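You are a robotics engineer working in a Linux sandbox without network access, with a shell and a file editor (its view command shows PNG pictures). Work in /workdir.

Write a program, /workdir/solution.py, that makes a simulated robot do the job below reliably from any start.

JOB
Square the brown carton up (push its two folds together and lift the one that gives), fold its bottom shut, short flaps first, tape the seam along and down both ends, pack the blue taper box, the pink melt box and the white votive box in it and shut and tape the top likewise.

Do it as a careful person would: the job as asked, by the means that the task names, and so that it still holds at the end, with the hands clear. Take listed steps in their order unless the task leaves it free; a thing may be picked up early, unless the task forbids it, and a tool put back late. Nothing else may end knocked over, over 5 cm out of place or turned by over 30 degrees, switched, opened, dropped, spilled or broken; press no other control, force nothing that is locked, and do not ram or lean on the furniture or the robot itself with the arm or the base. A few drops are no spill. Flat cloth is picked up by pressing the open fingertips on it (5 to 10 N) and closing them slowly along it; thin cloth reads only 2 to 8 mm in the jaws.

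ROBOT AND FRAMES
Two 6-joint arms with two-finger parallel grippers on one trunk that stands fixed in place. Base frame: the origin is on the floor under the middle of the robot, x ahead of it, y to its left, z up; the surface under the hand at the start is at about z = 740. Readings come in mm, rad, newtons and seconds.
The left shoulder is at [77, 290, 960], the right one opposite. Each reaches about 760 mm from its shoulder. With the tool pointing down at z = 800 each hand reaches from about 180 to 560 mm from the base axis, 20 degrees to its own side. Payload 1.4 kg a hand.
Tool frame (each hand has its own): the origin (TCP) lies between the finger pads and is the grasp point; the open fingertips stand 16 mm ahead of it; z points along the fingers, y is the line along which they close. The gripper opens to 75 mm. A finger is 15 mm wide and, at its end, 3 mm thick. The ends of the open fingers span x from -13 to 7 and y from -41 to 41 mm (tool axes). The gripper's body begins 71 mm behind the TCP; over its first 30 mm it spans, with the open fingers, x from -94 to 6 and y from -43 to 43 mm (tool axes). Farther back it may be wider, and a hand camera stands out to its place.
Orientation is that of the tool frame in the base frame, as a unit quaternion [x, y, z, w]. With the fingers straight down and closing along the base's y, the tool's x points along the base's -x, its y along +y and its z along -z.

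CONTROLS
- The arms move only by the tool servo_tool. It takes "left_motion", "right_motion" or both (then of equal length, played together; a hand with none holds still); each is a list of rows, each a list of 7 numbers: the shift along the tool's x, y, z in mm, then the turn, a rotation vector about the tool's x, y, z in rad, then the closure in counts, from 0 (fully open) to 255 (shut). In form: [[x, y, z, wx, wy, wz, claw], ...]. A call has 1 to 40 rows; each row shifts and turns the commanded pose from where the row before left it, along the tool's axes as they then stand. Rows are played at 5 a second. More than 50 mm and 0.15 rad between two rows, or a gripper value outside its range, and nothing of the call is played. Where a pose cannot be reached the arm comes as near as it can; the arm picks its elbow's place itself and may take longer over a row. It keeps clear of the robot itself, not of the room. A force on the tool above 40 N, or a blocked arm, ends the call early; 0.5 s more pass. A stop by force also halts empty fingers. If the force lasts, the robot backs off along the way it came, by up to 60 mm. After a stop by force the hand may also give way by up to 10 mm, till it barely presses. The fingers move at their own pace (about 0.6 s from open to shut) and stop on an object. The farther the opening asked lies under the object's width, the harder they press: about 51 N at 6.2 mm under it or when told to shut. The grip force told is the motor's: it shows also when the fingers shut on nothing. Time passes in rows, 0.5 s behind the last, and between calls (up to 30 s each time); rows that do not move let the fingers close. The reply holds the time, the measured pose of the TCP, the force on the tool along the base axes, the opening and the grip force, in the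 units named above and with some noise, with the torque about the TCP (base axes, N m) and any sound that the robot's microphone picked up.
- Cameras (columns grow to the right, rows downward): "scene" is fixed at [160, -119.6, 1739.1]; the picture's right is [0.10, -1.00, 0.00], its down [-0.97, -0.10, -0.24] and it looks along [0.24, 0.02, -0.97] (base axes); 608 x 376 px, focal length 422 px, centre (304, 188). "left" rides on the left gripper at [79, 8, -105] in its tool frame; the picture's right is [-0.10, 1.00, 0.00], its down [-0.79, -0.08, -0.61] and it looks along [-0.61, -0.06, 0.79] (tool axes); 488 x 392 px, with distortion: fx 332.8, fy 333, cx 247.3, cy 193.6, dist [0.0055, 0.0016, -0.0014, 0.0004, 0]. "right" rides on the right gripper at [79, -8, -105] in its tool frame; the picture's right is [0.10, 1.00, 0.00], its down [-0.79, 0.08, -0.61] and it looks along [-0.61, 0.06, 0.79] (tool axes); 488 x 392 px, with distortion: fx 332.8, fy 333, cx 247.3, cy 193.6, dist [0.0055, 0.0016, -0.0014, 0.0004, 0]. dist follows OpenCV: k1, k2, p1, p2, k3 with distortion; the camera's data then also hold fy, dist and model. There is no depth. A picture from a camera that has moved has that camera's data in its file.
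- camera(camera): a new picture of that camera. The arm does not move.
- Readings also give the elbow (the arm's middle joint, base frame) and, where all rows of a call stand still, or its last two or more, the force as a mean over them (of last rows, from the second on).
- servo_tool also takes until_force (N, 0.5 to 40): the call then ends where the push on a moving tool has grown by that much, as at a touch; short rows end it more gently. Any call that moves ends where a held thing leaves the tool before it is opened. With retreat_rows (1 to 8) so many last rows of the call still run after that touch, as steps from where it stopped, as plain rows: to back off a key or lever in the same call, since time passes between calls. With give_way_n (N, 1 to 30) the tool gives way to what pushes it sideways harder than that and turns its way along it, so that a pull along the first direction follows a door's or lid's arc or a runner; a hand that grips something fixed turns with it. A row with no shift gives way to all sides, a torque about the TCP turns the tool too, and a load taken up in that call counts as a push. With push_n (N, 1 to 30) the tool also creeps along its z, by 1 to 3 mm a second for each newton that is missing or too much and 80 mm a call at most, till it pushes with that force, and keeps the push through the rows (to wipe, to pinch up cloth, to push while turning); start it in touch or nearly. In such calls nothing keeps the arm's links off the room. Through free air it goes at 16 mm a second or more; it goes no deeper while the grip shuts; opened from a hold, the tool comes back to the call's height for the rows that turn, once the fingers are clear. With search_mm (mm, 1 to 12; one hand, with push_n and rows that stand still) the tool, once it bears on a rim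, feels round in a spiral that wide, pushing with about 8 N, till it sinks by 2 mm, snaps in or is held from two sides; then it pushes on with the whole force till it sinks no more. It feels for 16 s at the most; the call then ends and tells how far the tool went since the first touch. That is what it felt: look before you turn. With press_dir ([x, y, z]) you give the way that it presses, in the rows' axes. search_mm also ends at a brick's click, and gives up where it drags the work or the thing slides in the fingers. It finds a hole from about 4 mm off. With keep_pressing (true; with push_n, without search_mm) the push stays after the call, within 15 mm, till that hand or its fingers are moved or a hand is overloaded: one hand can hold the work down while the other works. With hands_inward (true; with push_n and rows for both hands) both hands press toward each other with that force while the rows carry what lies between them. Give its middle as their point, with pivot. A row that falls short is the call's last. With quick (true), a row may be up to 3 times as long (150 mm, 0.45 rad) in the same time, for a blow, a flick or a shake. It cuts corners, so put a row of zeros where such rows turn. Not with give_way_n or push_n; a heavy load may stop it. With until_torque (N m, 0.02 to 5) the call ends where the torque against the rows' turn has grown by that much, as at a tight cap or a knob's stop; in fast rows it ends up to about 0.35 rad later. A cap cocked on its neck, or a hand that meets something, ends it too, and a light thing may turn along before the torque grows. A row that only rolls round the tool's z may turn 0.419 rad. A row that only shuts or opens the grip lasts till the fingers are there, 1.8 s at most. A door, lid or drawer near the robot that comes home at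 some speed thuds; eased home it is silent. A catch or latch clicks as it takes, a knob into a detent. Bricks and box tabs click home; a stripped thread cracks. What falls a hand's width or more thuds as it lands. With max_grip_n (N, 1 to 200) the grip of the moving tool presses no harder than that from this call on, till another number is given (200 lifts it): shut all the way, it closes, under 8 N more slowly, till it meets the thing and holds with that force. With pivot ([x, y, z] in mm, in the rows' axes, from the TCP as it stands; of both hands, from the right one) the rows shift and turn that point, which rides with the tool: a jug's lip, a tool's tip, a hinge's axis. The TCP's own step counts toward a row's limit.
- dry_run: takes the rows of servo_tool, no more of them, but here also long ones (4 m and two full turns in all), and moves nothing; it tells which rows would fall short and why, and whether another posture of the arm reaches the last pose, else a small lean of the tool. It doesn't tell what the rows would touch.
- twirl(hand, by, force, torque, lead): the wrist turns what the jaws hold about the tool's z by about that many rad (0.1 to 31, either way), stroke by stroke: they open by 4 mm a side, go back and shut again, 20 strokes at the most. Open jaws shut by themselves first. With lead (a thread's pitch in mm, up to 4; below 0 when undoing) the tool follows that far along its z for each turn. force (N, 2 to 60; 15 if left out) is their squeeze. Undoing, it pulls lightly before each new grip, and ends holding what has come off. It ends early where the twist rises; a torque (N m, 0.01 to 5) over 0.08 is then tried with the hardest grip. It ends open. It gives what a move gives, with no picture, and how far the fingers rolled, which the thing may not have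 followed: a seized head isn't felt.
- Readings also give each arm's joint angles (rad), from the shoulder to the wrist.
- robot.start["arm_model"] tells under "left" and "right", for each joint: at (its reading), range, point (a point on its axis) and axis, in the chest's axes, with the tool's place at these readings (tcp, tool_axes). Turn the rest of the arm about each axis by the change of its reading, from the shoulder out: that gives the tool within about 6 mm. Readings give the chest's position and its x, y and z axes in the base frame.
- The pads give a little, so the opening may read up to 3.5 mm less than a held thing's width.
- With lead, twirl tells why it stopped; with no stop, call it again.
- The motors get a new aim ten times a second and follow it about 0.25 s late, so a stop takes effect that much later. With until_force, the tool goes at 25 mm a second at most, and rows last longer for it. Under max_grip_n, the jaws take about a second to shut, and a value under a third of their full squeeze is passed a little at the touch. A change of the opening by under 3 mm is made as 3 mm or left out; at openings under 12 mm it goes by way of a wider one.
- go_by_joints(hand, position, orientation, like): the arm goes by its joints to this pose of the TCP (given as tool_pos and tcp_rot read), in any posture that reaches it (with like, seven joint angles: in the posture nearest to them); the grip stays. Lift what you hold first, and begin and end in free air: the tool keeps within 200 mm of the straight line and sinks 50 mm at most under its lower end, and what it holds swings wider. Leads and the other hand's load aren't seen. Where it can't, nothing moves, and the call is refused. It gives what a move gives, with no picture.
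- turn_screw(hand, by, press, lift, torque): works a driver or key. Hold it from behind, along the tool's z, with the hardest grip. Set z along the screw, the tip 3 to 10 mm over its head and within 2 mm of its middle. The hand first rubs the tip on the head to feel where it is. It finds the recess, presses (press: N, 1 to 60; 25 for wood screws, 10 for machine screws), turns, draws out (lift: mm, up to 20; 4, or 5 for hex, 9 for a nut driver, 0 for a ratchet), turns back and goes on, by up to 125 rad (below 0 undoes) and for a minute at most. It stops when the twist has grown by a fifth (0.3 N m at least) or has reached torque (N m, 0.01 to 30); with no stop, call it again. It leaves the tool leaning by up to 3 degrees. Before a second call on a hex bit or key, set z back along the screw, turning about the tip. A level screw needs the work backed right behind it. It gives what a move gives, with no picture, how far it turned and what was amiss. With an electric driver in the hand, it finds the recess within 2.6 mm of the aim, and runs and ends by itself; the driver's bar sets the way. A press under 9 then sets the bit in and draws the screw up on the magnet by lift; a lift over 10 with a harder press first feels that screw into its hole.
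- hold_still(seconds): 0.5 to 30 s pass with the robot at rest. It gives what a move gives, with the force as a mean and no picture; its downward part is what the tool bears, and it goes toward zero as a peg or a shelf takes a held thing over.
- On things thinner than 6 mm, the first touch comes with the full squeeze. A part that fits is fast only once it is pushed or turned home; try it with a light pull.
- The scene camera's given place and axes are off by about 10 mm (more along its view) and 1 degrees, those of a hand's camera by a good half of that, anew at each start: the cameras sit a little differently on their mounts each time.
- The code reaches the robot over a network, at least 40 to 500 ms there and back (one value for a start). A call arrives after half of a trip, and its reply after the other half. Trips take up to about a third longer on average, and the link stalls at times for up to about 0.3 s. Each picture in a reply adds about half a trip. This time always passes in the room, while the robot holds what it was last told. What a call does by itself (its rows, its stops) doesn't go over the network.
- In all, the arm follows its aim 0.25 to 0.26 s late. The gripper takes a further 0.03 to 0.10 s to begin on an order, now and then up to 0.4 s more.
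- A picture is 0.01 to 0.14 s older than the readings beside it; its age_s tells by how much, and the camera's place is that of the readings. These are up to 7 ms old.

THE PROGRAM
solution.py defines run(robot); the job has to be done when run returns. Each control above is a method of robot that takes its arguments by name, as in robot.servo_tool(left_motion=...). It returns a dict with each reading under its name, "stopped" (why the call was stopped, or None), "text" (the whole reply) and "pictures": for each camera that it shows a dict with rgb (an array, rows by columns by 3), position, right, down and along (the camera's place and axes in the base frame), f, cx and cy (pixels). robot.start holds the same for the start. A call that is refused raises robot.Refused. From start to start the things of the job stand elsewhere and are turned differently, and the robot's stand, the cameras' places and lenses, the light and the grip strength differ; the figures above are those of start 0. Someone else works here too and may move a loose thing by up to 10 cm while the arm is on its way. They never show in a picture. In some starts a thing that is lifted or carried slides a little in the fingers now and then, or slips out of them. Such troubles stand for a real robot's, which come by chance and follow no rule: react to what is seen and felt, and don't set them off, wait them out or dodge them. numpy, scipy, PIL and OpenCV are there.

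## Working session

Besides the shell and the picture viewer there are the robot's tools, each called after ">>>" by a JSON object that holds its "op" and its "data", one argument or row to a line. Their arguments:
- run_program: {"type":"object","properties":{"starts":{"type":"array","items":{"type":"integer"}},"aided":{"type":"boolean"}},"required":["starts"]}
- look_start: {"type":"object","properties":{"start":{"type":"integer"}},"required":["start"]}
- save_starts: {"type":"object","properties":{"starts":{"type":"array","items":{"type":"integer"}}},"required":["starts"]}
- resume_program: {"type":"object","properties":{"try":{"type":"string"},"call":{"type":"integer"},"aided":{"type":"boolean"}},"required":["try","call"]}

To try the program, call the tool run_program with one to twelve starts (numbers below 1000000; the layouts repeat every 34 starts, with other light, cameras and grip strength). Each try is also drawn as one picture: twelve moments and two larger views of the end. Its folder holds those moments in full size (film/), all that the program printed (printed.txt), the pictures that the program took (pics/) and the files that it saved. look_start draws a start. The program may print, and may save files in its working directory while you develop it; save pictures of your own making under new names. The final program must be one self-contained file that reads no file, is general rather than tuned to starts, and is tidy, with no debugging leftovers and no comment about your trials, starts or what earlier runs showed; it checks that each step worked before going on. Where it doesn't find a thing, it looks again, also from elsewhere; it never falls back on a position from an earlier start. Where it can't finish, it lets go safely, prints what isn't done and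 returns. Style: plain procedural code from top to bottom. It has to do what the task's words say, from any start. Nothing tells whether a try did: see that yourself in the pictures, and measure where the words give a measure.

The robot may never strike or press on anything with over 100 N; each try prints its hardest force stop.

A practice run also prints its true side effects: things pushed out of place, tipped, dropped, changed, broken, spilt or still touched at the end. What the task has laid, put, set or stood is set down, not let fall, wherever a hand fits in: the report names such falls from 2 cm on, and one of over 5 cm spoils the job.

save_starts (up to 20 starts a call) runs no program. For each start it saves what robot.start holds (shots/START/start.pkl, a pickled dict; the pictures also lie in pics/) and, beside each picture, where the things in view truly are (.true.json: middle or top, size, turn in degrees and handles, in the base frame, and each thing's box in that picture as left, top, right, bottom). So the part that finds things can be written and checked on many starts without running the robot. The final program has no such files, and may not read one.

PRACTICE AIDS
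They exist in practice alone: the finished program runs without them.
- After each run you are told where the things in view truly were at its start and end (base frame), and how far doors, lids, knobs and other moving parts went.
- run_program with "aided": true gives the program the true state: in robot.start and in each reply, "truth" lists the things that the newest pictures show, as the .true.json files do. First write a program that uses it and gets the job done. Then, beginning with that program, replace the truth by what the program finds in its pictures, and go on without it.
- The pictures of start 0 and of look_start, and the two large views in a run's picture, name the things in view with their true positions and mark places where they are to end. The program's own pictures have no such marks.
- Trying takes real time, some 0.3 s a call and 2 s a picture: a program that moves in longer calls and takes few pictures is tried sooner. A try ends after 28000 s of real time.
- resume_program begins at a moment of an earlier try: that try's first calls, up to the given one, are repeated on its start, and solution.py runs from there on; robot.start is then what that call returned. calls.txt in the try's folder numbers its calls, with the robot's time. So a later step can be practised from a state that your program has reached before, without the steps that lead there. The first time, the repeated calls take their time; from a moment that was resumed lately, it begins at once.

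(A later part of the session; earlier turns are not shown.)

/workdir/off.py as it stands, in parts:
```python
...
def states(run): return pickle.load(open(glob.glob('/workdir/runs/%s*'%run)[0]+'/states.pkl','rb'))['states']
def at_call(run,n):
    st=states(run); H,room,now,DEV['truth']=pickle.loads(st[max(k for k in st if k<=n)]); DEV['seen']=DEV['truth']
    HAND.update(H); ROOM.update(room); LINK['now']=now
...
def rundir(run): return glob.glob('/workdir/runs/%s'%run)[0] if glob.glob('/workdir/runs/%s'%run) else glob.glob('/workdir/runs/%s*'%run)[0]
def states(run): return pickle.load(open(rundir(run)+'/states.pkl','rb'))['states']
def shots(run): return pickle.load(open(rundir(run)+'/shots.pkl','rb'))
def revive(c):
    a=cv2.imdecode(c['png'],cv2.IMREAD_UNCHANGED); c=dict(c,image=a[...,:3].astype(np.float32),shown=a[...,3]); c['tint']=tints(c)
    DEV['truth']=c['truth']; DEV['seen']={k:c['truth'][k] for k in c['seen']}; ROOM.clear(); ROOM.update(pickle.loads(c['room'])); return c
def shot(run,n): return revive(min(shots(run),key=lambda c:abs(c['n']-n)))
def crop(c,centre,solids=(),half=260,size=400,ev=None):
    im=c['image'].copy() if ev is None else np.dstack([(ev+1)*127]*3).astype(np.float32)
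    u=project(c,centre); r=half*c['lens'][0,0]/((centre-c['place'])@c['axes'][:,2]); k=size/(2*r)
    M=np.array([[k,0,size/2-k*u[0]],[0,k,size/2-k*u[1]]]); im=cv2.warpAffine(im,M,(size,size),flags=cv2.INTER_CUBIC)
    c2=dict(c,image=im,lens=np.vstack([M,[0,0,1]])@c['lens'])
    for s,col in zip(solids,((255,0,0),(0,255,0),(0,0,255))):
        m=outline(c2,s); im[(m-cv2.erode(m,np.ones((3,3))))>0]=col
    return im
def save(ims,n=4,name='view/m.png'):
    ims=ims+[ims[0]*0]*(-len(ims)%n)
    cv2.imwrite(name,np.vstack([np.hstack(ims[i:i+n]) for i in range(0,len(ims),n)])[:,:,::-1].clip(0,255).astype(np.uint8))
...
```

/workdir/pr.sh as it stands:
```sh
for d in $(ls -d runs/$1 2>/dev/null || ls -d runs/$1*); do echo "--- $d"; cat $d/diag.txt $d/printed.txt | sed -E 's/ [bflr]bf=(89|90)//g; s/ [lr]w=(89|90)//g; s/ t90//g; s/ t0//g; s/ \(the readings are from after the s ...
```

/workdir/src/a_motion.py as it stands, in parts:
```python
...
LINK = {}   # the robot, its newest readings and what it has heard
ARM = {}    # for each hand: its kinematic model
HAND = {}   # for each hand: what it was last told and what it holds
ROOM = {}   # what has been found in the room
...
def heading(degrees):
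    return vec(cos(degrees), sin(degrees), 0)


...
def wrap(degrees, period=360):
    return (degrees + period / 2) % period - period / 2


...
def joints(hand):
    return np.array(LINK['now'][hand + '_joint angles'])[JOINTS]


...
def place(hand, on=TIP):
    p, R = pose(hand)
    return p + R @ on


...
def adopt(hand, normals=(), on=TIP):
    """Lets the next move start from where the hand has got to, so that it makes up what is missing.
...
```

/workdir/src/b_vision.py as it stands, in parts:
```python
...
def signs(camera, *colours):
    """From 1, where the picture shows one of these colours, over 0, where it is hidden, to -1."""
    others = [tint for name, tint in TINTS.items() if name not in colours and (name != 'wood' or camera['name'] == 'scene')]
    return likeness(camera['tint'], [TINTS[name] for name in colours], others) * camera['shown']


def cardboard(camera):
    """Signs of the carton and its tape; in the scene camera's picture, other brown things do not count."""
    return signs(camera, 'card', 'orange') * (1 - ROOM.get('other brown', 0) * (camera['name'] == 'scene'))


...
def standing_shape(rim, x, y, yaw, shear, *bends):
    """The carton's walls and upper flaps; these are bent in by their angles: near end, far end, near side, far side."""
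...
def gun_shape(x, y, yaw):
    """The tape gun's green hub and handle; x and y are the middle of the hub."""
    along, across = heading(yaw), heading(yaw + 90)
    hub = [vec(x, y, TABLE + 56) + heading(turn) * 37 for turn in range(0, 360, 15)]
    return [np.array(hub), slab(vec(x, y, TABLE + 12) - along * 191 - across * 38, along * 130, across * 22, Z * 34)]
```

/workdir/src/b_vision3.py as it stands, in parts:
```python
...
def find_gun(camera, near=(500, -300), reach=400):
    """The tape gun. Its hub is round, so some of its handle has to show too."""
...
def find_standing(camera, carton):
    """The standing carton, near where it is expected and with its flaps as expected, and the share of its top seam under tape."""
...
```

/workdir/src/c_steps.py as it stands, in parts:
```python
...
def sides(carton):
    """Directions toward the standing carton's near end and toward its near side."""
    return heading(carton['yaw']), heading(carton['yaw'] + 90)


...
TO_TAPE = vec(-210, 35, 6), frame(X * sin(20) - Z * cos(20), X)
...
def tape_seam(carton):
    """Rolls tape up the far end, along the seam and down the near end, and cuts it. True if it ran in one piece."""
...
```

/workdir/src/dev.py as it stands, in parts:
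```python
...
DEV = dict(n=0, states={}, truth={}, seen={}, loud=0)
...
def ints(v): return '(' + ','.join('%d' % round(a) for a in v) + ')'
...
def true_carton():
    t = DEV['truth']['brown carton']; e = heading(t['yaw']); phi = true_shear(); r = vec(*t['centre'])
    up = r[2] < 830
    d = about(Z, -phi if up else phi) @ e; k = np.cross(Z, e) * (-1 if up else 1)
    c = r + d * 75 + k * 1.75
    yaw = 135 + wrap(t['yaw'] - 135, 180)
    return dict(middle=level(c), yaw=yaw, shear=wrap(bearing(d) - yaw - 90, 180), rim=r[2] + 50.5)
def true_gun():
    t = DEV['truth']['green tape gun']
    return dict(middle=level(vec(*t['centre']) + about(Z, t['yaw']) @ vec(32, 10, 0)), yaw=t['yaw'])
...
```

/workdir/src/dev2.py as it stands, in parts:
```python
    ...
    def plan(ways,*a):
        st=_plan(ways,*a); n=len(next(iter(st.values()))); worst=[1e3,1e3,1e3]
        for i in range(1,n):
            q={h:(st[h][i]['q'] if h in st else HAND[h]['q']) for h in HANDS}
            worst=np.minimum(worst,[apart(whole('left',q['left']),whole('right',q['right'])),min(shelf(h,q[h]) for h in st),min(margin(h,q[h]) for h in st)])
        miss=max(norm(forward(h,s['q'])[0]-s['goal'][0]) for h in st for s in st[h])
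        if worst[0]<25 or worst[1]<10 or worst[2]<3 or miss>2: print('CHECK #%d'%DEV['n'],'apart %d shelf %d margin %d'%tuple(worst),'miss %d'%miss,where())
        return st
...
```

```bash
cd /workdir && G='!!|==|   #' V='heard' W=190 sh pr.sh 099_start109 | sed -n '1,200p' | grep -A60 '== 13' | grep -v '== 1[6-9]\|== 2[0-6]' | head -60
```

```text
 #250 613s == 13 fold the near long bottom flap [18:57] root(495,-36,866) y143 bbf=-6 fbf=47 lbf=91 lw=87 rbf=93 rw=87
 #265 647s == 14 tape the bottom [18:57] root(503,-27,866) y142 bbf=48 fbf=47 lbf=91 lw=87 rbf=93 rw=87
!! #287 tape the bottom: the tape gun's handle was missed tape:1659 take_gun:1376
   #322 arch:497 stopped in row 35 (right hand): the arm was blocked
!! #324 tape the bottom: stopped in row 35 (right hand): the arm was blocked; the commanded pos tape:1664 tape_seam:1429 arch:497
   #352 arch:497 stopped in row 35 (right hand): the arm was blocked
!! #354 tape the bottom: stopped in row 35 (right hand): the arm was blocked; the commanded pos tape:1664 tape_seam:1429 arch:497
 #436 1036s == 15 turn the carton over [19:08] root(509,-29,866) y143
 #656 1532s == 27 fold the near long top flap [19:24] root(405,-162,792) y144 btf=46 ltf=87 lw=87 rtf=88 rw=87
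 #671 1566s == 28 tape the top [19:25] root(414,-148,792) y143 btf=46 ftf=45 ltf=88 lw=87 rtf=88 rw=87
!! #695 tape the top: the tape gun's handle was missed tape:1659 take_gun:1376
!! #700 tape the top: a pose is out of reach take_gun:1374 travel:480 route:457
!! #703 tape the top: a pose is out of reach take_gun:1374 travel:480 route:457
!! #706 tape the top: a pose is out of reach take_gun:1374 travel:480 route:457
!! #709 tape the top: a pose is out of reach take_gun:1374 travel:480 route:457
!! #712 tape the top: a pose is out of reach take_gun:1374 travel:480 route:457
 #715 1640s == 28 GAVE UP [19:26] root(414,-148,792) y143
```

```bash
cd /workdir && cat t89.py | head -30; python3 t89.py 099_start109 265 324 gun | cut -c1-170 | head -70; python3 t89.py 099_start109 671 702 gun | cut -c1-170
```

```text
exec(open('off.py').read())
import sys
run=sys.argv[1]; a0,b0=map(int,sys.argv[2:4]); key=sys.argv[4]
old=pickle.load(open(rundir(run)+'/states.pkl','rb')); w=old.get('where') or {}
for n,s in sorted(old['states'].items()):
    if not a0<=n<=b0: continue
    at_call(run,n); ARM.update(old['arm'])
    t=[v for k,v in DEV['truth'].items() if key in k and (k.endswith('box') or k.endswith('gun'))][0]
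    h='right' if key=='gun' else 'left'
    print(n,w.get(n),'%.1f'%LINK['now']['time_s'],'tip',ints(place(h)),'w%.0f'%opening(h),'F',ints(LINK['now'][h+'_ft_force']),'thing',ints(t['centre']),t['yaw'],t['tilt'])
265 mark:1841 647.2 tip (4,-593,1025) w40 F (1,-1,1) thing (512,-443,769) 6.0 0
266 park:510 654.8 tip (4,-593,1025) w40 F (0,-2,1) thing (512,-443,769) 6.0 0
267 shoot:517 654.8 tip (4,-593,1025) w40 F (0,-2,1) thing (512,-443,769) 6.0 0
268 shift_gun:1630 659.9 tip (419,-470,896) w60 F (-5,2,-2) thing (512,-443,769) 6.0 0
269 shoot:517 659.9 tip (419,-470,896) w60 F (-5,2,-2) thing (512,-443,769) 6.0 0
270 take_gun:1374 661.9 tip (434,-472,834) w60 F (0,-1,2) thing (512,-443,769) 6.0 0
271 take_gun:1375 663.3 tip (460,-469,752) w60 F (-4,2,1) thing (512,-443,769) 6.0 0
273 take_gun:1379 666.2 tip (465,-471,782) w22 F (-1,1,-6) thing (514,-446,798) 6.0 1
274 shift_gun:1634 669.0 tip (415,-505,776) w22 F (-4,3,-3) thing (420,-444,791) 69.0 1
275 lay_gun:1383 670.0 tip (416,-506,769) w22 F (-2,2,-2) thing (419,-445,784) 69.0 1
276 lay_gun:1385 671.4 tip (416,-510,756) w22 F (0,-2,4) thing (419,-448,770) 69.0 1
278 lay_gun:1388 674.6 tip (408,-534,845) w60 F (0,0,-3) thing (419,-448,769) 69.0 0
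279 park:510 680.2 tip (7,-593,1026) w60 F (0,-4,2) thing (419,-448,769) 69.0 0
280 shoot:517 680.2 tip (7,-593,1026) w60 F (0,-4,2) thing (419,-448,769) 69.0 0
281 seek:911 685.0 tip (223,-353,1000) w60 F (2,-2,2) thing (419,-448,769) 69.0 0
282 shoot:517 685.0 tip (223,-353,1000) w60 F (2,-2,2) thing (419,-448,769) 69.0 0
283 park:510 688.7 tip (5,-595,1025) w60 F (0,4,-3) thing (419,-448,769) 69.0 0
284 shoot:517 688.7 tip (5,-595,1025) w60 F (0,4,-3) thing (419,-448,769) 69.0 0
285 take_gun:1374 693.9 tip (391,-527,839) w60 F (-6,5,0) thing (419,-448,769) 69.0 0
286 take_gun:1375 695.3 tip (416,-505,784) w60 F (0,-3,12) thing (417,-448,769) 87.0 0
287 grip:386 696.9 tip (429,-507,785) w0 F (0,-2,10) thing (424,-440,770) 87.0 1
289 lift_off:398 700.3 tip (427,-506,896) w0 F (-1,0,-1) thing (424,-439,769) 87.0 0
291 park:510 704.5 tip (8,-595,1027) w0 F (-1,-3,3) thing (424,-439,769) 87.0 0
292 shoot:517 704.5 tip (8,-595,1027) w0 F (-1,-3,3) thing (424,-439,769) 87.0 0
293 shift_gun:1630 712.0 tip (435,-518,848) w60 F (-6,3,-1) thing (424,-439,769) 87.0 0
294 shoot:517 712.0 tip (435,-518,848) w60 F (-6,3,-1) thing (424,-439,769) 87.0 0
295 take_gun:1374 714.3 tip (438,-521,830) w60 F (-6,3,0) thing (424,-439,769) 87.0 0
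296 take_gun:1375 715.8 tip (439,-492,750) w60 F (0,0,1) thing (424,-439,769) 87.0 0
298 take_gun:1379 718.6 tip (443,-493,782) w22 F (0,0,-6) thing (427,-440,799) 88.0 1
299 shift_gun:1634 720.2 tip (418,-507,776) w22 F (6,-4,-5) thing (420,-450,795) 69.0 1
300 lay_gun:1383 721.2 tip (417,-506,768) w22 F (-1,-1,-2) thing (418,-450,787) 68.0 1
301 lay_gun:1385 722.6 tip (415,-509,752) w22 F (0,-1,2) thing (418,-452,771) 68.0 1
303 lay_gun:1388 726.1 tip (406,-534,844) w60 F (0,-1,-2) thing (418,-453,769) 68.0 0
304 park:510 731.7 tip (7,-592,1025) w60 F (0,-4,2) thing (418,-453,769) 68.0 0
305 shoot:517 731.7 tip (7,-592,1025) w60 F (0,-4,2) thing (418,-453,769) 68.0 0
306 seek:911 736.1 tip (224,-353,999) w60 F (3,-2,2) thing (418,-453,769) 68.0 0
307 shoot:517 736.1 tip (224,-353,999) w60 F (3,-2,2) thing (418,-453,769) 68.0 0
308 park:510 739.8 tip (7,-596,1025) w60 F (0,5,-3) thing (418,-453,769) 68.0 0
309 shoot:517 739.8 tip (7,-596,1025) w60 F (0,5,-3) thing (418,-453,769) 68.0 0
310 take_gun:1374 744.6 tip (399,-536,838) w60 F (-5,6,0) thing (418,-453,769) 68.0 0
311 take_gun:1375 746.0 tip (410,-514,755) w60 F (0,0,1) thing (418,-453,769) 68.0 0
313 take_gun:1379 749.0 tip (414,-514,806) w22 F (0,0,-7) thing (415,-452,820) 70.0 1
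314 hold_shut:1251 755.2 tip (414,-514,807) w22 F (0,-1,-6) thing (416,-452,821) 70.0 1
315 hold_shut:1252 756.4 tip (414,-514,807) w22 F (-1,0,-6) thing (416,-452,821) 70.0 1
316 hold_shut:1255 758.0 tip (415,-514,808) w22 F (0,0,-6) thing (416,-452,821) 70.0 1
317 hold_shut:1255 759.5 tip (415,-514,808) w22 F (0,0,-7) thing (416,-452,822) 70.0 1
318 hold_shut:1255 760.7 tip (415,-514,808) w22 F (-1,0,-6) thing (416,-452,822) 70.0 1
319 hold_shut:1255 762.0 tip (415,-514,808) w22 F (0,0,-5) thing (416,-452,822) 70.0 1
320 hold_shut:1255 763.2 tip (415,-514,808) w22 F (1,0,-6) thing (416,-452,822) 70.0 1
321 shoot:517 763.2 tip (415,-514,808) w22 F (1,0,-6) thing (416,-452,822) 70.0 1
324 anchor:263 774.2 tip (598,-199,1040) w22 F (-2,0,-4) thing (595,-223,983) -148.0 86
671 mark:1841 1566.0 tip (5,-592,1027) w40 F (0,0,1) thing (401,-456,769) 74.0 0
672 park:510 1573.5 tip (5,-592,1027) w40 F (1,-1,0) thing (401,-456,769) 74.0 0
673 shoot:517 1573.5 tip (5,-592,1027) w40 F (1,-1,0) thing (401,-456,769) 74.0 0
674 seek:911 1577.5 tip (201,-347,995) w40 F (2,-2,2) thing (401,-456,769) 74.0 0
675 shoot:517 1577.5 tip (201,-347,995) w40 F (2,-2,2) thing (401,-456,769) 74.0 0
676 shift_gun:1630 1582.1 tip (376,-540,872) w60 F (-4,5,0) thing (401,-456,769) 74.0 0
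677 shoot:517 1582.1 tip (376,-540,872) w60 F (-4,5,0) thing (401,-456,769) 74.0 0
678 take_gun:1374 1584.4 tip (395,-538,832) w60 F (-5,3,0) thing (401,-456,769) 74.0 0
679 take_gun:1375 1585.8 tip (400,-514,753) w60 F (0,-1,2) thing (401,-456,769) 74.0 0
681 take_gun:1379 1588.7 tip (404,-515,782) w22 F (1,0,-6) thing (403,-457,797) 73.0 1
682 shift_gun:1634 1589.8 tip (419,-504,776) w22 F (-6,3,-2) thing (420,-445,792) 69.0 1
683 lay_gun:1383 1590.8 tip (416,-507,768) w22 F (-1,0,-2) thing (420,-446,784) 68.0 0
684 lay_gun:1385 1592.2 tip (415,-509,754) w22 F (-1,0,1) thing (419,-448,770) 68.0 0
686 lay_gun:1388 1595.4 tip (407,-532,843) w60 F (0,0,-4) thing (419,-448,769) 68.0 0
687 park:510 1601.0 tip (7,-592,1027) w60 F (-1,-3,3) thing (419,-448,769) 68.0 0
688 shoot:517 1601.0 tip (7,-592,1027) w60 F (-1,-3,3) thing (419,-448,769) 68.0 0
689 seek:911 1605.1 tip (223,-352,999) w60 F (2,-2,2) thing (419,-448,769) 68.0 0
690 shoot:517 1605.1 tip (223,-352,999) w60 F (2,-2,2) thing (419,-448,769) 68.0 0
691 park:510 1608.8 tip (6,-594,1025) w60 F (0,4,-2) thing (419,-448,769) 68.0 0
692 shoot:517 1608.8 tip (6,-594,1025) w60 F (0,4,-2) thing (419,-448,769) 68.0 0
693 take_gun:1374 1613.5 tip (390,-527,839) w60 F (-4,5,0) thing (419,-448,769) 68.0 0
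694 take_gun:1375 1615.0 tip (415,-507,783) w60 F (-2,-3,10) thing (414,-449,770) 90.0 2
695 grip:386 1616.6 tip (427,-508,785) w0 F (0,-2,10) thing (419,-444,771) 91.0 3
697 lift_off:398 1620.0 tip (427,-509,896) w0 F (0,0,-1) thing (419,-443,769) 91.0 0
699 park:510 1624.1 tip (9,-595,1029) w0 F (0,-3,4) thing (419,-443,769) 91.0 0
700 shoot:517 1624.1 tip (9,-595,1029) w0 F (0,-3,4) thing (419,-443,769) 91.0 0
```

```bash
cd /workdir && cat off.py | head -80; cat t93.py t94.py t95.py | head -60
```

```text
"""offline use of the sources"""
import pickle,glob,os

for f in sorted(glob.glob('/workdir/src/[a-d]_*.py'))+['/workdir/src/dev.py','/workdir/src/dev2.py']: exec(open(f).read())
class Rb:
    start=pickle.load(open('/workdir/shots/18/start.pkl','rb')); Refused=KeyError
    def go_by_joints(**k): return dict(text='')
begin(Rb)
def states(run): return pickle.load(open(glob.glob('/workdir/runs/%s*'%run)[0]+'/states.pkl','rb'))['states']
def at_call(run,n):
    st=states(run); H,room,now,DEV['truth']=pickle.loads(st[max(k for k in st if k<=n)]); DEV['seen']=DEV['truth']
    HAND.update(H); ROOM.update(room); LINK['now']=now
say=print
def rundir(run): return glob.glob('/workdir/runs/%s'%run)[0] if glob.glob('/workdir/runs/%s'%run) else glob.glob('/workdir/runs/%s*'%run)[0]
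def states(run): return pickle.load(open(rundir(run)+'/states.pkl','rb'))['states']
def shots(run): return pickle.load(open(rundir(run)+'/shots.pkl','rb'))
def revive(c):
    a=cv2.imdecode(c['png'],cv2.IMREAD_UNCHANGED); c=dict(c,image=a[...,:3].astype(np.float32),shown=a[...,3]); c['tint']=tints(c)
    DEV['truth']=c['truth']; DEV['seen']={k:c['truth'][k] for k in c['seen']}; ROOM.clear(); ROOM.update(pickle.loads(c['room'])); return c
def shot(run,n): return revive(min(shots(run),key=lambda c:abs(c['n']-n)))
def crop(c,centre,solids=(),half=260,size=400,ev=None):
    im=c['image'].copy() if ev is None else np.dstack([(ev+1)*127]*3).astype(np.float32)
    u=project(c,centre); r=half*c['lens'][0,0]/((centre-c['place'])@c['axes'][:,2]); k=size/(2*r)
    M=np.array([[k,0,size/2-k*u[0]],[0,k,size/2-k*u[1]]]); im=cv2.warpAffine(im,M,(size,size),flags=cv2.INTER_CUBIC)
    c2=dict(c,image=im,lens=np.vstack([M,[0,0,1]])@c['lens'])
    for s,col in zip(solids,((255,0,0),(0,255,0),(0,0,255))):
        m=outline(c2,s); im[(m-cv2.erode(m,np.ones((3,3))))>0]=col
    return im
def save(ims,n=4,name='view/m.png'):
    ims=ims+[ims[0]*0]*(-len(ims)%n)
    cv2.imwrite(name,np.vstack([np.hstack(ims[i:i+n]) for i in range(0,len(ims),n)])[:,:,::-1].clip(0,255).astype(np.uint8))
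def label(im,t): cv2.putText(im,str(t),(4,16),0,0.55,(255,255,0),2); return im
exec(open('off.py').read())
import sys
from multiprocessing import Pool
say=lambda *a,**k:None
def job1(d):
    run=d.split('/')[1]; S=shots(run); out=dict(l=[],s=[],g=[])
    sv=[c for c in S if c['by'][-1]=='survey']
    if not sv: return run,out
    c=revive(sv[0]); f=ROOM['flat']; mask=other_brown(c,lying_shape(*f['middle'][:2],f['yaw'],f['open']))
    for c0 in S:
        by=c0['by']
        if 'seek_lying' in by or 'seek_standing' in by:
            if c0['name']!='scene' or ('seek_standing' in by and c0['n']%3): continue
            c=revive(c0); r=[]
            if 'brown carton' not in DEV['seen']: continue
            for m in (0,mask):
                ROOM['other brown']=m
                if 'seek_lying' in by: b=find_lying(c,ROOM['flat']); t=true_flat(); e=[*off(b,t,360),b['open']-t['open']] if b else [99]*4
                else: b=find_standing(c,ROOM['carton']); t=true_carton(); e=[*off(b,t),b['shear']-t['shear']] if b else [99]*4
                r.append(e+list(max(DEV['fits'],key=lambda f:f[1][2])[1][:2]))
            out['l' if 'seek_lying' in by else 's'].append((c0['n'],r))
        elif 'seek_gun' in by or by[-1]=='shift_gun':
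            c=revive(c0)
            if 'green tape gun' not in DEV['truth']: continue
            b=find_gun(c) if 'seek_gun' in by else find_gun(c,ROOM['gun']['middle'],110); at=DEV['fits'][0][0]; t=true_gun()
            out['g'].append((c0['n'],c0['name'][0],round(wrap(at[2]-t['yaw'])),round(DEV['handle'],2),b is not None))
    return run,out
if __name__=='__main__':
    with Pool(8) as p: R=p.map(job1,sorted(glob.glob('runs/098*')+glob.glob('runs/095*')))
    pickle.dump(R,open('/tmp/R.pkl','wb'))
    for run,o in R:
        t=run
        for k in 'ls':
            if o[k]:
                a=np.array([r for n,r in o[k]]); t+='  %s max %s -> %s fit %.2f>%.2f'%(k,ints(np.abs(a[:,0,:4]).max(0)),ints(np.abs(a[:,1,:4]).max(0)),a[:,0,4].min(),a[:,1,4].min())
        print(t,' gun',[g for g in o['g'] if g[3]<0.6 or abs(g[2])>4][:3])
exec(open('off.py').read())
import sys
for d in sorted(glob.glob('runs/098*')+glob.glob('runs/095*')):
    old=pickle.load(open(d+'/states.pkl','rb')); w=old.get('where') or {}; ARM.update(old['arm']); out=[]
    for n in sorted(old['states']):
        if w.get(n,'').startswith('take_box') and w.get(n+1,'').startswith('grip'):
            H,room,now,T=pickle.loads(old['states'][n]); HAND.update(H); LINK['now']=now; g=HAND['left']['goal']
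            out.append('%.0f'%(place('left')-g[0]-g[1]@TIP)[2])
    print(d[5:],' '.join(out))
exec(open('off.py').read())
R=dict(pickle.load(open('/tmp/R.pkl','rb')))
for run in ('098_start129','095_start6','098_start133','098_start110','095_start16'):
    for n,r in R[run]['l'][:7]: print(run,n,np.round(r[0],2).tolist(),np.round(r[1],2).tolist())
print(sorted(g[3] for o in R.values() for g in o['g'] if g[4])[:10])
ims=[]
for run,n in (('098_start129',140),('095_start6',[n for n,r in R['095_start6']['l'] if r[0][0]==99][0]),('098_start133',R['098_start133']['l'][-1][0]),('098_start110',R['098_start110']['l'][-1][0])):
    S=shots(run); c=revive([c for c in S if c['by'][-1]=='survey'][0]); f=ROOM['flat']; mask=other_brown(c,lying_shape(*f['middle'][:2],f['yaw'],f['open']))
    c=shot(run,n); ROOM['other brown']=mask; t=true_flat(); b=find_lying(c,ROOM['flat']); at=max(DEV['fits'],key=lambda f:f[1][2])[0]
    s=[lying_shape(*t['middle'][:2],t['yaw'],t['open']),lying_shape(*at)]
    ims+=[crop(c,t['middle']+Z*50,s,300),crop(c,t['middle']+Z*50,s,300,ev=cardboard(c))]
save(ims)
```

```bash
cd /workdir && cat > t96.py <<'E'
exec(open('off.py').read())
run='099_start109'; ims=[]
for n in (267,280,282,688,690):
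    c=shot(run,n); t=true_gun(); b=find_gun(c); at,fit=DEV['fits'][-1][:2] if DEV.get('fits') else (None,None)
    print(n,c['name'],c['by'][-3:],'true',ints(t['middle']),t['yaw'],'found',b and (ints(b['middle']),round(b['yaw'])),'at',np.round(at),np.round(fit,2),DEV.get('handle'))
    s=[gun_shape(*t['middle'][:2],t['yaw']),gun_shape(*at)]
    if n!=267: ims+=[crop(c,t['middle']+Z*50-heading(t['yaw'])*50,s,220),crop(c,t['middle']+Z*50-heading(t['yaw'])*50,s,220,ev=signs(c,'green'))]
save(ims)
E
python3 t96.py
```

```text
#2 s gun  (543,-430,6) err(5,0,1) fit(83,83)
267 scene ['shift_gun', 'seek_gun', 'seek'] true (543,-430,740) 6.0 found ('(548,-429,740)', 7) at [ 548. -429.    7.] [   0.8    0.8 9056.2] None
#2 s gun NOT FOUND at(423,-409,68) fit(54,61)
280 scene ['shift_gun', 'seek_gun', 'seek'] true (421,-415,740) 69.0 found None at [ 423. -409.   68.] [   0.5    0.6 7197.1] None
#2 r gun  (421,-415,69) err(-4,7,-1) fit(55,93)
282 right ['shift_gun', 'seek_gun', 'seek'] true (421,-415,740) 69.0 found ('(418,-408,740)', 68) at [ 418. -408.   68.] [     0.6      0.9 101787.9] None
#2 s gun NOT FOUND at(424,-409,68) fit(54,61)
688 scene ['shift_gun', 'seek_gun', 'seek'] true (422,-415,740) 68.0 found None at [ 424. -409.   68.] [   0.5    0.6 7155.9] None
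#2 r gun  (422,-415,68) err(-4,6,0) fit(55,93)
690 right ['shift_gun', 'seek_gun', 'seek'] true (422,-415,740) 68.0 found ('(418,-408,740)', 68) at [ 418. -408.   68.] [     0.6      0.9 101811.9] None
```

View /workdir/view/m.png

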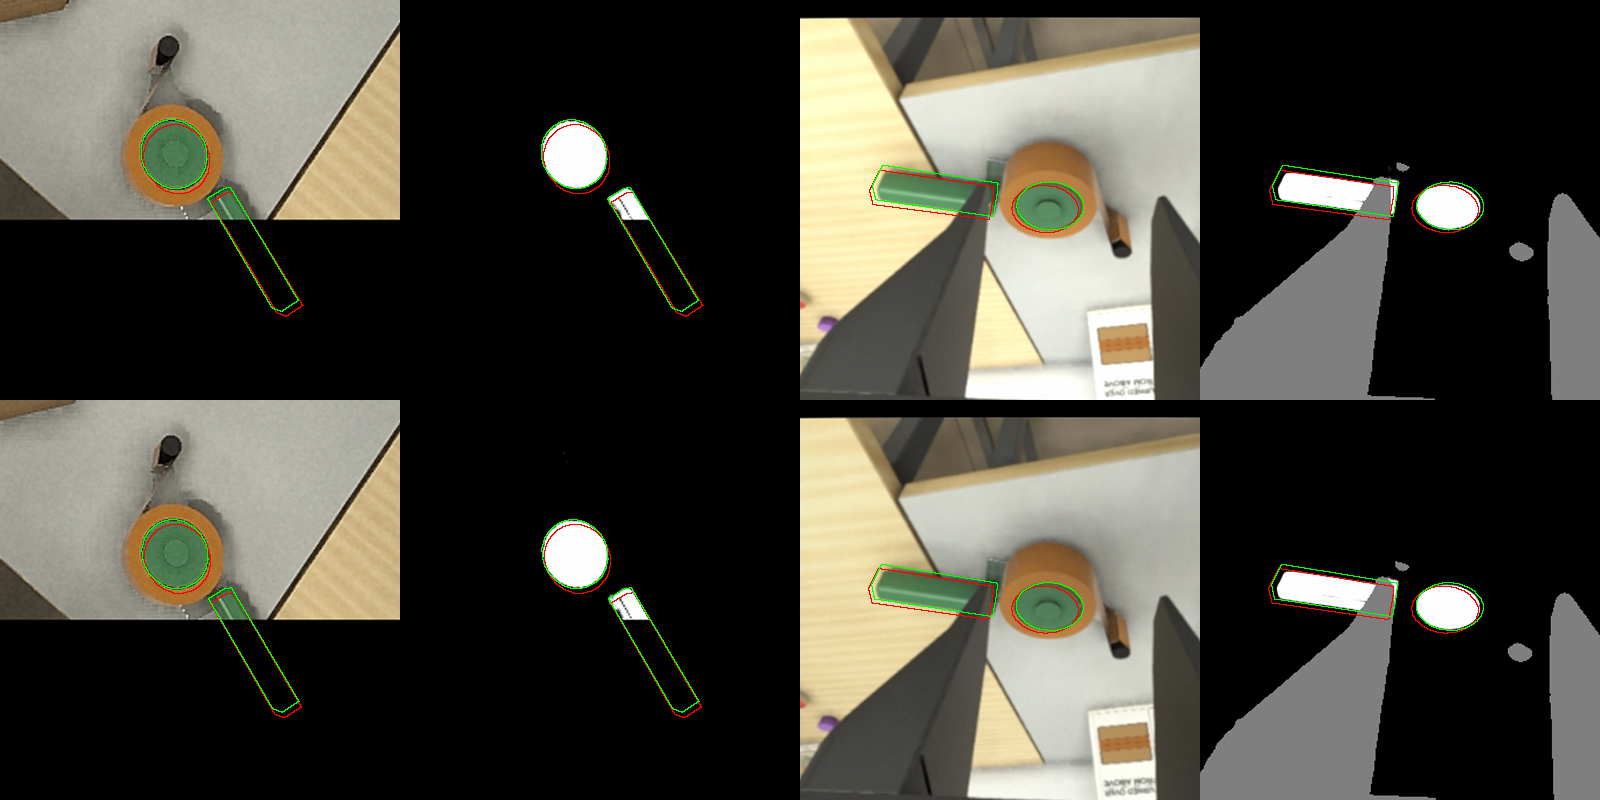

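```bash
cd /workdir && cat > t97.py <<'E'
exec(open('off.py').read())
import sys
for d in sorted(glob.glob('runs/%s'%sys.argv[1])):
    old=pickle.load(open(d+'/states.pkl','rb')); w=old.get('where') or {}; ARM.update(old['arm']); out=[]
    def load(n):
        H,room,now,T=pickle.loads(old['states'][n]); HAND.update(H); ROOM.update(room); LINK['now']=now; DEV['truth']=DEV['seen']=T
    ns=sorted(old['states']); prev=None
    for n in ns:
        if w.get(n,'').startswith('fold_flap') and w.get(n-1,'').startswith('shoot'):
            load(n); prev=true_carton()['middle']
        if w.get(n,'').startswith('arch'):
            load(n); t=true_carton(); out.append('#%d %s>%s y%d q%s'%(n,ints(prev[:2]),ints(t['middle'][:2]),t['yaw'],ints(np.degrees(joints('right')))))
    print(d[5:],'front',ROOM['front'],' | '.join(out))
E
python3 t97.py '099*'; grep -n "was blocked" runs/099_start109/printed.txt | cut -c1-400 | head -3
```

```text
099_start105 front 250 #291 (453,-99)>(490,-54) y141 q(2,39,53,29,46,-26) | #353 (453,-99)>(489,-56) y141 q(2,39,53,28,47,-25) | #418 (453,-99)>(499,-61) y145 q(2,52,30,41,43,-28) | #478 (453,-99)>(501,-63) y146 q(2,56,22,46,43,-29) | #504 (453,-99)>(495,-66) y147 q(2,56,21,47,41,-30)
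099_start106 front 342 #311 (456,-107)>(464,-92) y142 q(-3,28,69,23,38,-28) | #348 (456,-107)>(465,-93) y142 q(-4,27,71,22,38,-27) | #670 (460,-101)>(467,-92) y143 q(-3,30,83,7,38,-28)
099_start109 front 302 #382 (446,-95)>(453,-84) y142 q(-2,36,59,32,41,-27)
099_start111 front 346 #311 (468,-93)>(477,-82) y141 q(-1,34,61,27,43,-30) | #740 (467,-94)>(468,-90) y142 q(-2,33,78,12,41,-32)
099_start113 front 310 #310 (435,-100)>(437,-96) y144 q(-2,26,74,23,43,-33) | #619 (443,-102)>(459,-85) y144 q(0,32,82,8,44,-32)
099_start114 front 350 #309 (465,-99)>(469,-93) y143 q(-1,31,64,26,46,-27) | #618 (463,-106)>(472,-94) y142 q(-1,32,80,10,46,-27) | #665 (463,-106)>(472,-93) y142 q(-2,32,81,10,46,-27)
099_start115 front 342 #305 (464,-102)>(480,-87) y143 q(-2,35,60,27,41,-25) | #624 (460,-102)>(464,-94) y142 q(-3,29,85,7,42,-25)
099_start121 front 206 #281 (436,-109)>(443,-100) y143 q(-4,24,74,23,38,-31) | #591 (450,-91)>(451,-88) y143 q(-2,27,86,7,39,-30)
099_start125 front 206 #318 (443,-104)>(445,-92) y144 q(-3,27,71,25,38,-34) | #680 (452,-97)>(456,-93) y143 q(-3,28,85,8,39,-33)
099_start127 front 346 #297 (466,-91)>(469,-86) y145 q(-1,31,65,24,42,-30) | #623 (472,-94)>(479,-88) y142 q(-2,31,81,8,43,-30)
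099_start129 front 202 #306 (437,-106)>(442,-94) y143 q(-2,28,69,28,41,-28) | #622 (453,-95)>(459,-87) y143 q(-1,33,80,13,41,-28)
099_start133 front 246 #280 (439,-111)>(439,-111) y144 q(-3,22,78,19,43,-29) | #676 (456,-97)>(456,-95) y143 q(-2,26,89,4,44,-29)
```

```bash
cd /workdir && cat > t98.py <<'E'
exec(open('off.py').read())
run='099_start109'; old=pickle.load(open(rundir(run)+'/states.pkl','rb')); ARM.update(old['arm'])
print(np.round(ARM['right']['errors'],1))
for n in (321,322,323,324,351,354,381,382):
    if n in old['states']:
        at_call(run,n); c=ROOM['carton']; t=true_carton()
        print(n,old['where'][n],'q',ints(np.degrees(joints('right'))),'told',ints(np.degrees(HAND['right']['told'])),'tip',ints(place('right')),'F',ints(LINK['now']['right_ft_force']),'carton',ints(c['middle']),round(c['yaw']),'true',ints(t['middle']),t['yaw'],c['rim'],'elbow',LINK['now']['right_elbow'])
for n in (321,381):
    at_call(run,n); carton=ROOM['carton']
    def move(ways,**k):
        adopt('right'); S=plan(ways,30,0.11,False,True)['right']
        for i,s in enumerate(S):
            if i%3==0 or i==len(S)-1: print(i,ints(np.degrees(s['q'])),ints(s['goal'][0]),ints(s['goal'][0]+s['goal'][1]@(TO_TAPE[1].T@-TO_TAPE[0])))
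        raise KeyError
    try: tape_seam(carton)
    except KeyError: pass
E
python3 t98.py; sed -n '/#322/,+2p' runs/099_start109/printed.txt | cut -c1-600
```

```text
[  0.2   0.6  -0.7  -5.8  -0.2  -2.2 -26.   -1.7   3.5  -6.9  -3.2   3.1  -0.5  -0.   -0.2]
321 shoot:517 q (-42,53,70,70,71,70) told (-42,50,69,73,67,70) tip (415,-514,808) F (1,0,-6) carton (457,-84,740) 142 true (453,-84,740) 142.0 916.0 elbow [231.0, -454.1, 1118.8]
324 anchor:263 q (-2,33,67,34,43,-26) told (-2,33,67,32,43,-26) tip (598,-199,1040) F (-2,0,-4) carton (457,-84,740) 142 true (453,-84,740) 142.0 916.0 elbow [223.0, -305.9, 1182.2]
351 shoot:517 q (-42,53,70,70,71,68) told (-42,50,69,74,67,68) tip (411,-514,808) F (0,0,-6) carton (461,-87,740) 141 true (453,-84,740) 142.0 916.0 elbow [230.1, -455.0, 1120.1]
354 anchor:263 q (-2,33,65,34,43,-26) told (-2,33,65,32,43,-26) tip (604,-202,1052) F (-2,0,-3) carton (461,-87,740) 141 true (453,-84,740) 142.0 916.0 elbow [224.9, -307.0, 1180.9]
381 shoot:517 q (-42,53,69,71,72,66) told (-42,51,68,76,67,66) tip (409,-515,810) F (0,0,-5) carton (465,-91,740) 142 true (453,-84,740) 142.0 916.0 elbow [231.0, -454.9, 1119.0]
382 arch:497 q (-2,36,59,32,41,-27) told (-2,32,57,28,39,-28) tip (625,-201,1076) F (0,0,-6) carton (465,-91,740) 142 true (453,-84,740) 142.0 916.0 elbow [233.8, -307.1, 1174.1]
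0 (-42,53,70,70,71,70) (414,-517,824) (520,-333,821)
3 (-39,59,53,74,68,60) (464,-518,845) (528,-315,842)
6 (-35,66,35,78,65,51) (510,-514,870) (534,-303,858)
9 (-33,64,34,74,63,47) (535,-504,893) (538,-293,869)
12 (-30,62,32,67,60,40) (570,-485,931) (545,-279,881)
15 (-26,58,32,61,58,33) (600,-455,973) (553,-265,889)
18 (-23,56,33,56,56,27) (616,-431,999) (557,-256,892)
21 (-18,53,33,52,54,17) (633,-385,1036) (564,-242,893)
24 (-15,51,33,50,52,10) (639,-353,1054) (570,-234,892)
27 (-10,50,33,49,49,-2) (641,-300,1074) (577,-220,887)
30 (-7,45,41,43,47,-10) (635,-268,1081) (583,-212,882)
33 (-3,35,58,33,43,-22) (614,-224,1084) (591,-198,874)
34 (-2,33,62,31,42,-26) (607,-210,1085) (595,-193,873)
0 (-42,53,70,71,71,66) (408,-517,826) (504,-327,822)
3 (-39,59,54,74,68,57) (460,-517,847) (514,-311,843)
6 (-35,65,36,78,65,48) (507,-512,874) (523,-300,859)
9 (-33,63,34,74,63,44) (533,-502,898) (528,-291,870)
12 (-30,61,32,68,60,38) (569,-482,936) (538,-278,881)
15 (-26,58,32,61,58,31) (599,-453,978) (548,-265,890)
18 (-23,55,32,57,56,26) (614,-428,1003) (554,-257,892)
21 (-18,53,33,52,54,16) (632,-384,1039) (564,-244,893)
24 (-15,51,33,50,52,9) (639,-353,1057) (570,-237,892)
27 (-10,50,33,48,49,-2) (642,-302,1075) (580,-224,887)
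30 (-8,46,40,44,47,-10) (638,-271,1082) (588,-216,882)
33 (-4,38,54,35,43,-22) (621,-229,1084) (598,-204,874)
34 (-3,36,57,34,41,-27) (615,-216,1085) (603,-198,873)
```

```bash
cd /workdir && python3 t86.py '09[89]*' | cut -c1-200
```

```text
098_start102 grip 52 
    T#295 z -44 -4 -4 0 t90 ....rrr.r.r..rr....rrrrr.....rrrs.....
    T#595 z 0 -2 -2 2 t91 ...r...rrr.r..rr....rrrrrr.....rrr..s.
098_start103 grip 60 
    T#274 z -43 1 1 4 t91 .......r.r.r.rrr....rrrrr.r.....rrr..s
    T#577 z 4 1 1 5 t91 ....rrrrr....rr....rrrrr.r.....rrr..s.
098_start107 grip 61 
    T#262 z -46 -2 -2 1 t90 .......rrr.r..rr....rrrrr.r.....rrrs..
    T#564 z 0 -1 -2 0 t91 ....rsrr....rr....rrrrr..r.....rrr..s.
    T#627 z 0 -2 -2 0 t91 ....rsrr.r..rr....rrrrr..r....rrr..s..
    T#687 z 0 -1 -1 1 t90 ....rsrr.r..rr....rrrrr..r.....rrr..s.
    T#748 z 1 -1 -1 1 t90 ...r...rrr.r..rr....rrrr....r..r..rr..
098_start110 grip 53 
    T#261 z -48 0 -1 3 t91 .......rrr..r.rr....rr..r..r.....rrr..
    T#564 z -2 -3 -4 -1 t91 ....rr.r.r.rrr....rrrr.r.......rrr..s.
098_start124 grip 55 
    T#279 z -43 -1 -1 -2 t95 .......rr..r....r....rrr.r.........s..
    T#343 z 0 -4 -3 1 t90 .......rrr...rrr..r.rrrr..rr.....rrrs.
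    T#669 z -44 -3 -3 1 t90 ..r....srr.r..rr....rrrrr..r..r..rr.s.
    T#733 z 0 -2 -2 2 t90 ....rrrr.r..rr....rrrr.r......rrrs....
098_start128 grip 61 
    T#290 z -42 0 1 6 t90 ....rr..rr..rrr....rrr.rr.....rrrs....
    T#590 z 1 0 0 5 t91 ....rrrr.r..rr....rrrrr.r.....rrr..s..
098_start131 grip 58 
    T#302 z -45 -2 -3 4 t90 .......rrr.r..rr....rrrr.r..r....rrrs.
    T#605 z 0 -2 -2 4 t90 ....rrrr..r..rr....rrrrrr....r..rr..s.
098_start133 grip 51 
    T#266 z -48 -3 -3 4 t91 .......rr..r..rr....rrrr.r..r....rrr..
098_start135 grip 56 
    T#279 z -45 0 0 -1 t90 .....rrrr.r..rr....rrrrr......r..rr..s
    T#595 z 1 0 0 -1 t90 ....rrrr.r..rr....rrrrrr....r..rrs.s..
099_start105 grip 52 
    T#282 z -41 0 0 4 t90 ....rr..r....rr..r..rr.........srrs...
    T#346 z 0 -1 -1 3 t90 .......rr.r....rr....rrrr.r.......rrrs
    T#411 z 0 -1 0 2 t90 ....rr..r....rr.....rr.r........srr.s.
    T#471 z 1 1 0 3 t86 ......................................
    T#497 z 1 0 0 3 t87 ......................................
099_start106 grip 51 
    T#302 z -44 0 0 -3 t96 ......................................
    T#339 z 1 0 0 2 t91 ....rr.rr....rr....rrrrrr......rrr..s.
    T#661 z 1 0 0 1 t92 .....rrr.r...rrr....rrrr.r.......rrr..
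099_start109 grip 54 
    T#313 z -40 3 3 5 t86 ......................................
    T#343 z 1 0 0 3 t87 ..................................rrr.
    T#373 z 1 0 0 3 t91 ....rrr.....rrr....rrrrr.r.....rrrs...
099_start111 grip 53 
    T#302 z -43 0 0 3 t90 .......rrr.r....rr....rrrrr.r...r..rrs
    T#731 z -44 0 0 4 t90 ....rs.rr...r..rr....rrrrr.r...r..rrs.
099_start113 grip 51 
    T#301 z -45 -2 -1 2 t90 .....rr.rr.r..rr....rrrrrr......rrr..s
    T#610 z 3 1 1 5 t90 ....rrr.r...rrr....rrrr.r......rrrs...
099_start114 grip 60 
    T#300 z -39 0 0 1 t90 ....rrr.r.r..rr....rrrrr..r..r..rr..s.
    T#609 z 2 0 0 -6 t96 ......................................
    T#656 z -40 0 1 1 t89 ....rrr....rrr.....rrrr.r....rrrs.....
099_start115 grip 51 
    T#296 z -42 1 0 4 t91 .......r.rr....rr....rrrr.r.r.....rrr.
    T#615 z 1 0 0 4 t91 ....rsr...r..rr....rrrr.r.r..r..rr..s.
099_start121 grip 52 
    T#272 z -42 -1 -1 3 t90 .....rr.rr.r..rr....rrrrr......r..rrs.
    T#582 z -1 -3 -3 0 t90 ....rrr...r..rr....rrrrr..r...r..rrs..
099_start125 grip 60 
    T#309 z -43 0 0 3 t90 .......rrrr.r..rr...r.rrrr..r.....rrrs
    T#671 z 1 0 0 2 t90 ....rrr...r..rr....rrrrrr......rrr..s.
099_start127 grip 50 
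    T#288 z -41 -1 0 0 t91 .....rrr.rr.rrr....rrrrrr......rrrs...
    T#614 z -43 0 0 0 t91 ....rrr...r..rr....rrrrr.r.....rrrs...
099_start129 grip 59 
    T#297 z -37 4 4 4 t90 ....rr.r...rrr....rrrr.r..r....rrr..s.
    T#613 z 1 0 0 0 t90 ....rrr.r.r..r.r...r.rrrr......rrr..s.
099_start133 grip 51 
    T#271 z -44 0 0 7 t91 .......rrrr.r..rr....rr.r.r.r.....rrr.
    T#667 z 0 -4 -4 2 t91 .....rsrr..r.rrr....rrr.r..rr....rrr..
```

```bash
cd /workdir && for s in 111 133 125; do G='!!|== 1[6-9]|   #' V='heard|leant' W=210 sh pr.sh 099_start$s | sed -n '/== 16/,/== 19/p'; done; for s in 106 114 ; do G='!!' W=210 sh pr.sh 099_start$s; done
```

```text
 #401 977s == 16 pack the blue box [19:04] root(485,39,792) y-5
   #425 grip:386 left hand out of reach, approached as far as the arm can: row 1 (row 1: the arm can't take that pose from this posture; short by 0.0 mm and 0.052 rad)
!! #427 pack the blue box: a move fell short lower_box:1354 let_go:392 grip:386
!! #499 pack the blue box: the blue box could not be picked up pack:1693 take_box:1331
 #503 1298s == 17 pack the pink box [19:15] root(368,41,792) y50
 #519 1330s == 18 pack the white box [19:16] root(368,41,792) y50 lw=87 rw=87
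   #532 take_box:1327 stopped in row 6 (left hand): the held thing left the tool
!! #534 pack the white box: stopped in row 6 (left hand): the held thing left the tool; the comman pack:1697 take_box:1327
 #561 1410s == 19 turn the carton round [19:19] root(368,41,792) y50 lw=87 rw=87
 #370 1013s == 16 pack the blue box [19:06] root(445,34,792) y-6
   #394 grip:386 left hand out of reach, approached as far as the arm can: row 1 (row 1: the arm can't take that pose from this posture; short by 0.0 mm and 0.052 rad)
!! #396 pack the blue box: a move fell short lower_box:1354 let_go:392 grip:386
!! #472 pack the blue box: the blue box could not be picked up pack:1693 take_box:1331
 #476 1398s == 17 pack the pink box [19:18] root(358,28,793) y51
 #493 1438s == 18 pack the white box [19:19] root(357,28,792) y51 lw=87 rw=87
 #518 1497s == 19 turn the carton round [19:21] root(357,28,792) y51 lw=87 rw=87
 #405 1002s == 16 pack the blue box [19:05] root(485,36,792) y-9
 #431 1066s == 17 pack the pink box [19:08] root(355,32,793) y51 lw=87 rw=87
!! #442 pack the pink box: the pink box caught on something pack:1697 lower_box:1349
 #466 1152s == 18 pack the white box [19:12] root(355,32,792) y51 lw=87 rw=87
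   #479 take_box:1327 stopped in row 5 (left hand): the held thing left the tool
!! #481 pack the white box: stopped in row 5 (left hand): the held thing left the tool; the comman pack:1697 take_box:1327
 #507 1239s == 19 turn the carton round [19:15] root(355,32,792) y51 lw=87 rw=87
--- runs/099_start106
!! #321 tape the bottom: the tape did not stick tape:1664 tape_seam:1442
--- runs/099_start114
!! #628 tape the top: the tape did not stick tape:1664 tape_seam:1442
```

```bash
cd /workdir && cat > t99.py <<'E'
exec(open('off.py').read())
import sys
say=lambda *a,**k:None
for d in sorted(glob.glob('runs/099*'))+sorted(glob.glob('runs/098*')):
    run=d.split('/')[1]; out=[]
    old=pickle.load(open(d+'/states.pkl','rb')); ARM.update(old['arm'])
    for c0 in shots(run):
        if c0['by'][-1]=='tape' and c0['name']=='scene':
            c=revive(c0); t=true_carton(); k=ROOM['carton']; a,b=sides(k)
            h=find_standing(c,dict(k,bends=[90]*4,give=1))
            e=lambda f:'(%d,%d,%d)'%((f['middle']-t['middle'])@a,(f['middle']-t['middle'])@b,wrap(f['yaw']-t['yaw'],180)) if f else 'none'
            out.append(e(k)+'>'+e(h))
    print(run,' '.join(out),flush=True)
E
timeout 500 python3 t99.py
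```

```text
099_start105 (0,9,1)>(1,0,1) (-1,0,0)>(-1,-1,0) (0,0,0)>(-2,-1,0) (1,0,0)>(-1,0,0) (-1,0,0)>(-2,0,0) (-1,0,0)>(-2,0,0)
099_start106 (2,2,0)>(3,0,0) (3,1,0)>(3,0,0) (4,0,0)>(4,0,0)
099_start109 (-3,-2,0)>(-1,-3,0) (-7,-2,0)>(-7,-3,0) (-13,-1,0)>(-12,-2,0)
099_start111 (0,-1,0)>(0,-1,0) (0,0,1)>(0,0,0)
099_start113 (-9,0,-1)>(-9,2,-1) (-6,0,-1)>(-8,1,-1)
099_start114 (1,0,-1)>(0,3,0) (3,0,0)>(2,1,0) (0,1,-1)>(2,1,0)
099_start115 (3,2,0)>(4,1,0) (4,2,0)>(3,2,0)
099_start121 (-2,-1,0)>(0,-2,0) (-2,0,0)>(0,-1,0)
099_start125 (0,-1,0)>(0,-4,0) (0,-1,0)>(0,-1,0)
099_start127 (1,0,-2)>(1,0,-1) (0,3,0)>(1,0,0)
099_start129 (-1,-4,0)>(0,-4,0) (0,-3,0)>(0,-3,0)
099_start133 (5,-12,0)>(5,-12,-1) (2,3,0)>(2,3,0)
098_start102 (-3,-3,0)>(-2,-2,0) (-4,-1,0)>(-2,-2,0)
098_start103 (-1,0,0)>(-1,0,0) (-1,1,0)>(-1,1,0)
098_start107 (1,2,1)>(1,2,0) (3,4,1)>(3,3,0) (2,3,0)>(2,2,0) (1,3,0)>(0,2,0) (2,2,0)>(1,2,0)
098_start109 
098_start110 (-2,7,0)>(-3,0,0) (-1,0,0)>(-1,0,0)
098_start124 (0,2,0)>(1,4,1) (0,2,0)>(0,3,0) (0,2,0)>(1,3,0) (1,2,0)>(1,2,0)
098_start125 
098_start128 (-3,0,0)>none (-2,-1,0)>(-2,-1,0)
098_start129 
098_start131 (1,0,0)>(1,0,1) (1,0,1)>(2,0,1)
098_start133 (2,4,0)>(3,4,0)
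098_start135 (-1,0,0)>none (1,0,0)>(1,0,0)
```

```bash
cd /workdir && cat > t100.py <<'E'
exec(open('off.py').read())
say=lambda *a,**k:None
ims=[]
for run,idx in (('099_start109',2),('099_start113',0),('099_start133',0),('099_start129',0)):
    old=pickle.load(open(rundir(run)+'/states.pkl','rb')); ARM.update(old['arm'])
    c=revive([c for c in shots(run) if c['by'][-1]=='tape' and c['name']=='scene'][idx]); t=true_carton(); k=ROOM['carton']
    h=find_standing(c,dict(k,bends=[90]*4,give=1)); print(run,np.round(ROOM['scene errors'],1),t['shear'],h['shear'],k['shear'],ints(c['place']))
    sh=lambda f:standing_shape(k['rim'],*f['middle'][:2],f['yaw'],f['shear'],90,90,90,90)
    ims+=[crop(c,t['middle']+Z*120,[sh(t),sh(h)],200),crop(c,t['middle']+Z*120,[sh(t),sh(h)],200,ev=cardboard(c))]
save(ims)
E
python3 t100.py
```

```text
099_start109 [-0.3 -5.  21.9 -0.6 -0.3 -0.4] -2.6000000000000227 -2.5 -2.5 (258,-312,1751)
099_start113 [-1.   5.1  2.4 -0.1 -0.   0.3] -2.6000000000000227 1.5 1.5 (41,575,1638)
099_start133 [ 1.8 -0.2  6.6 -0.3 -0.5  0.1] -2.6000000000000227 -2.5 -2.5 (110,80,1770)
099_start129 [-2.9  0.5  1.8 -0.1  0.8 -0. ] -0.6999999999999886 -1.0 -1.0 (137,86,1709)
```

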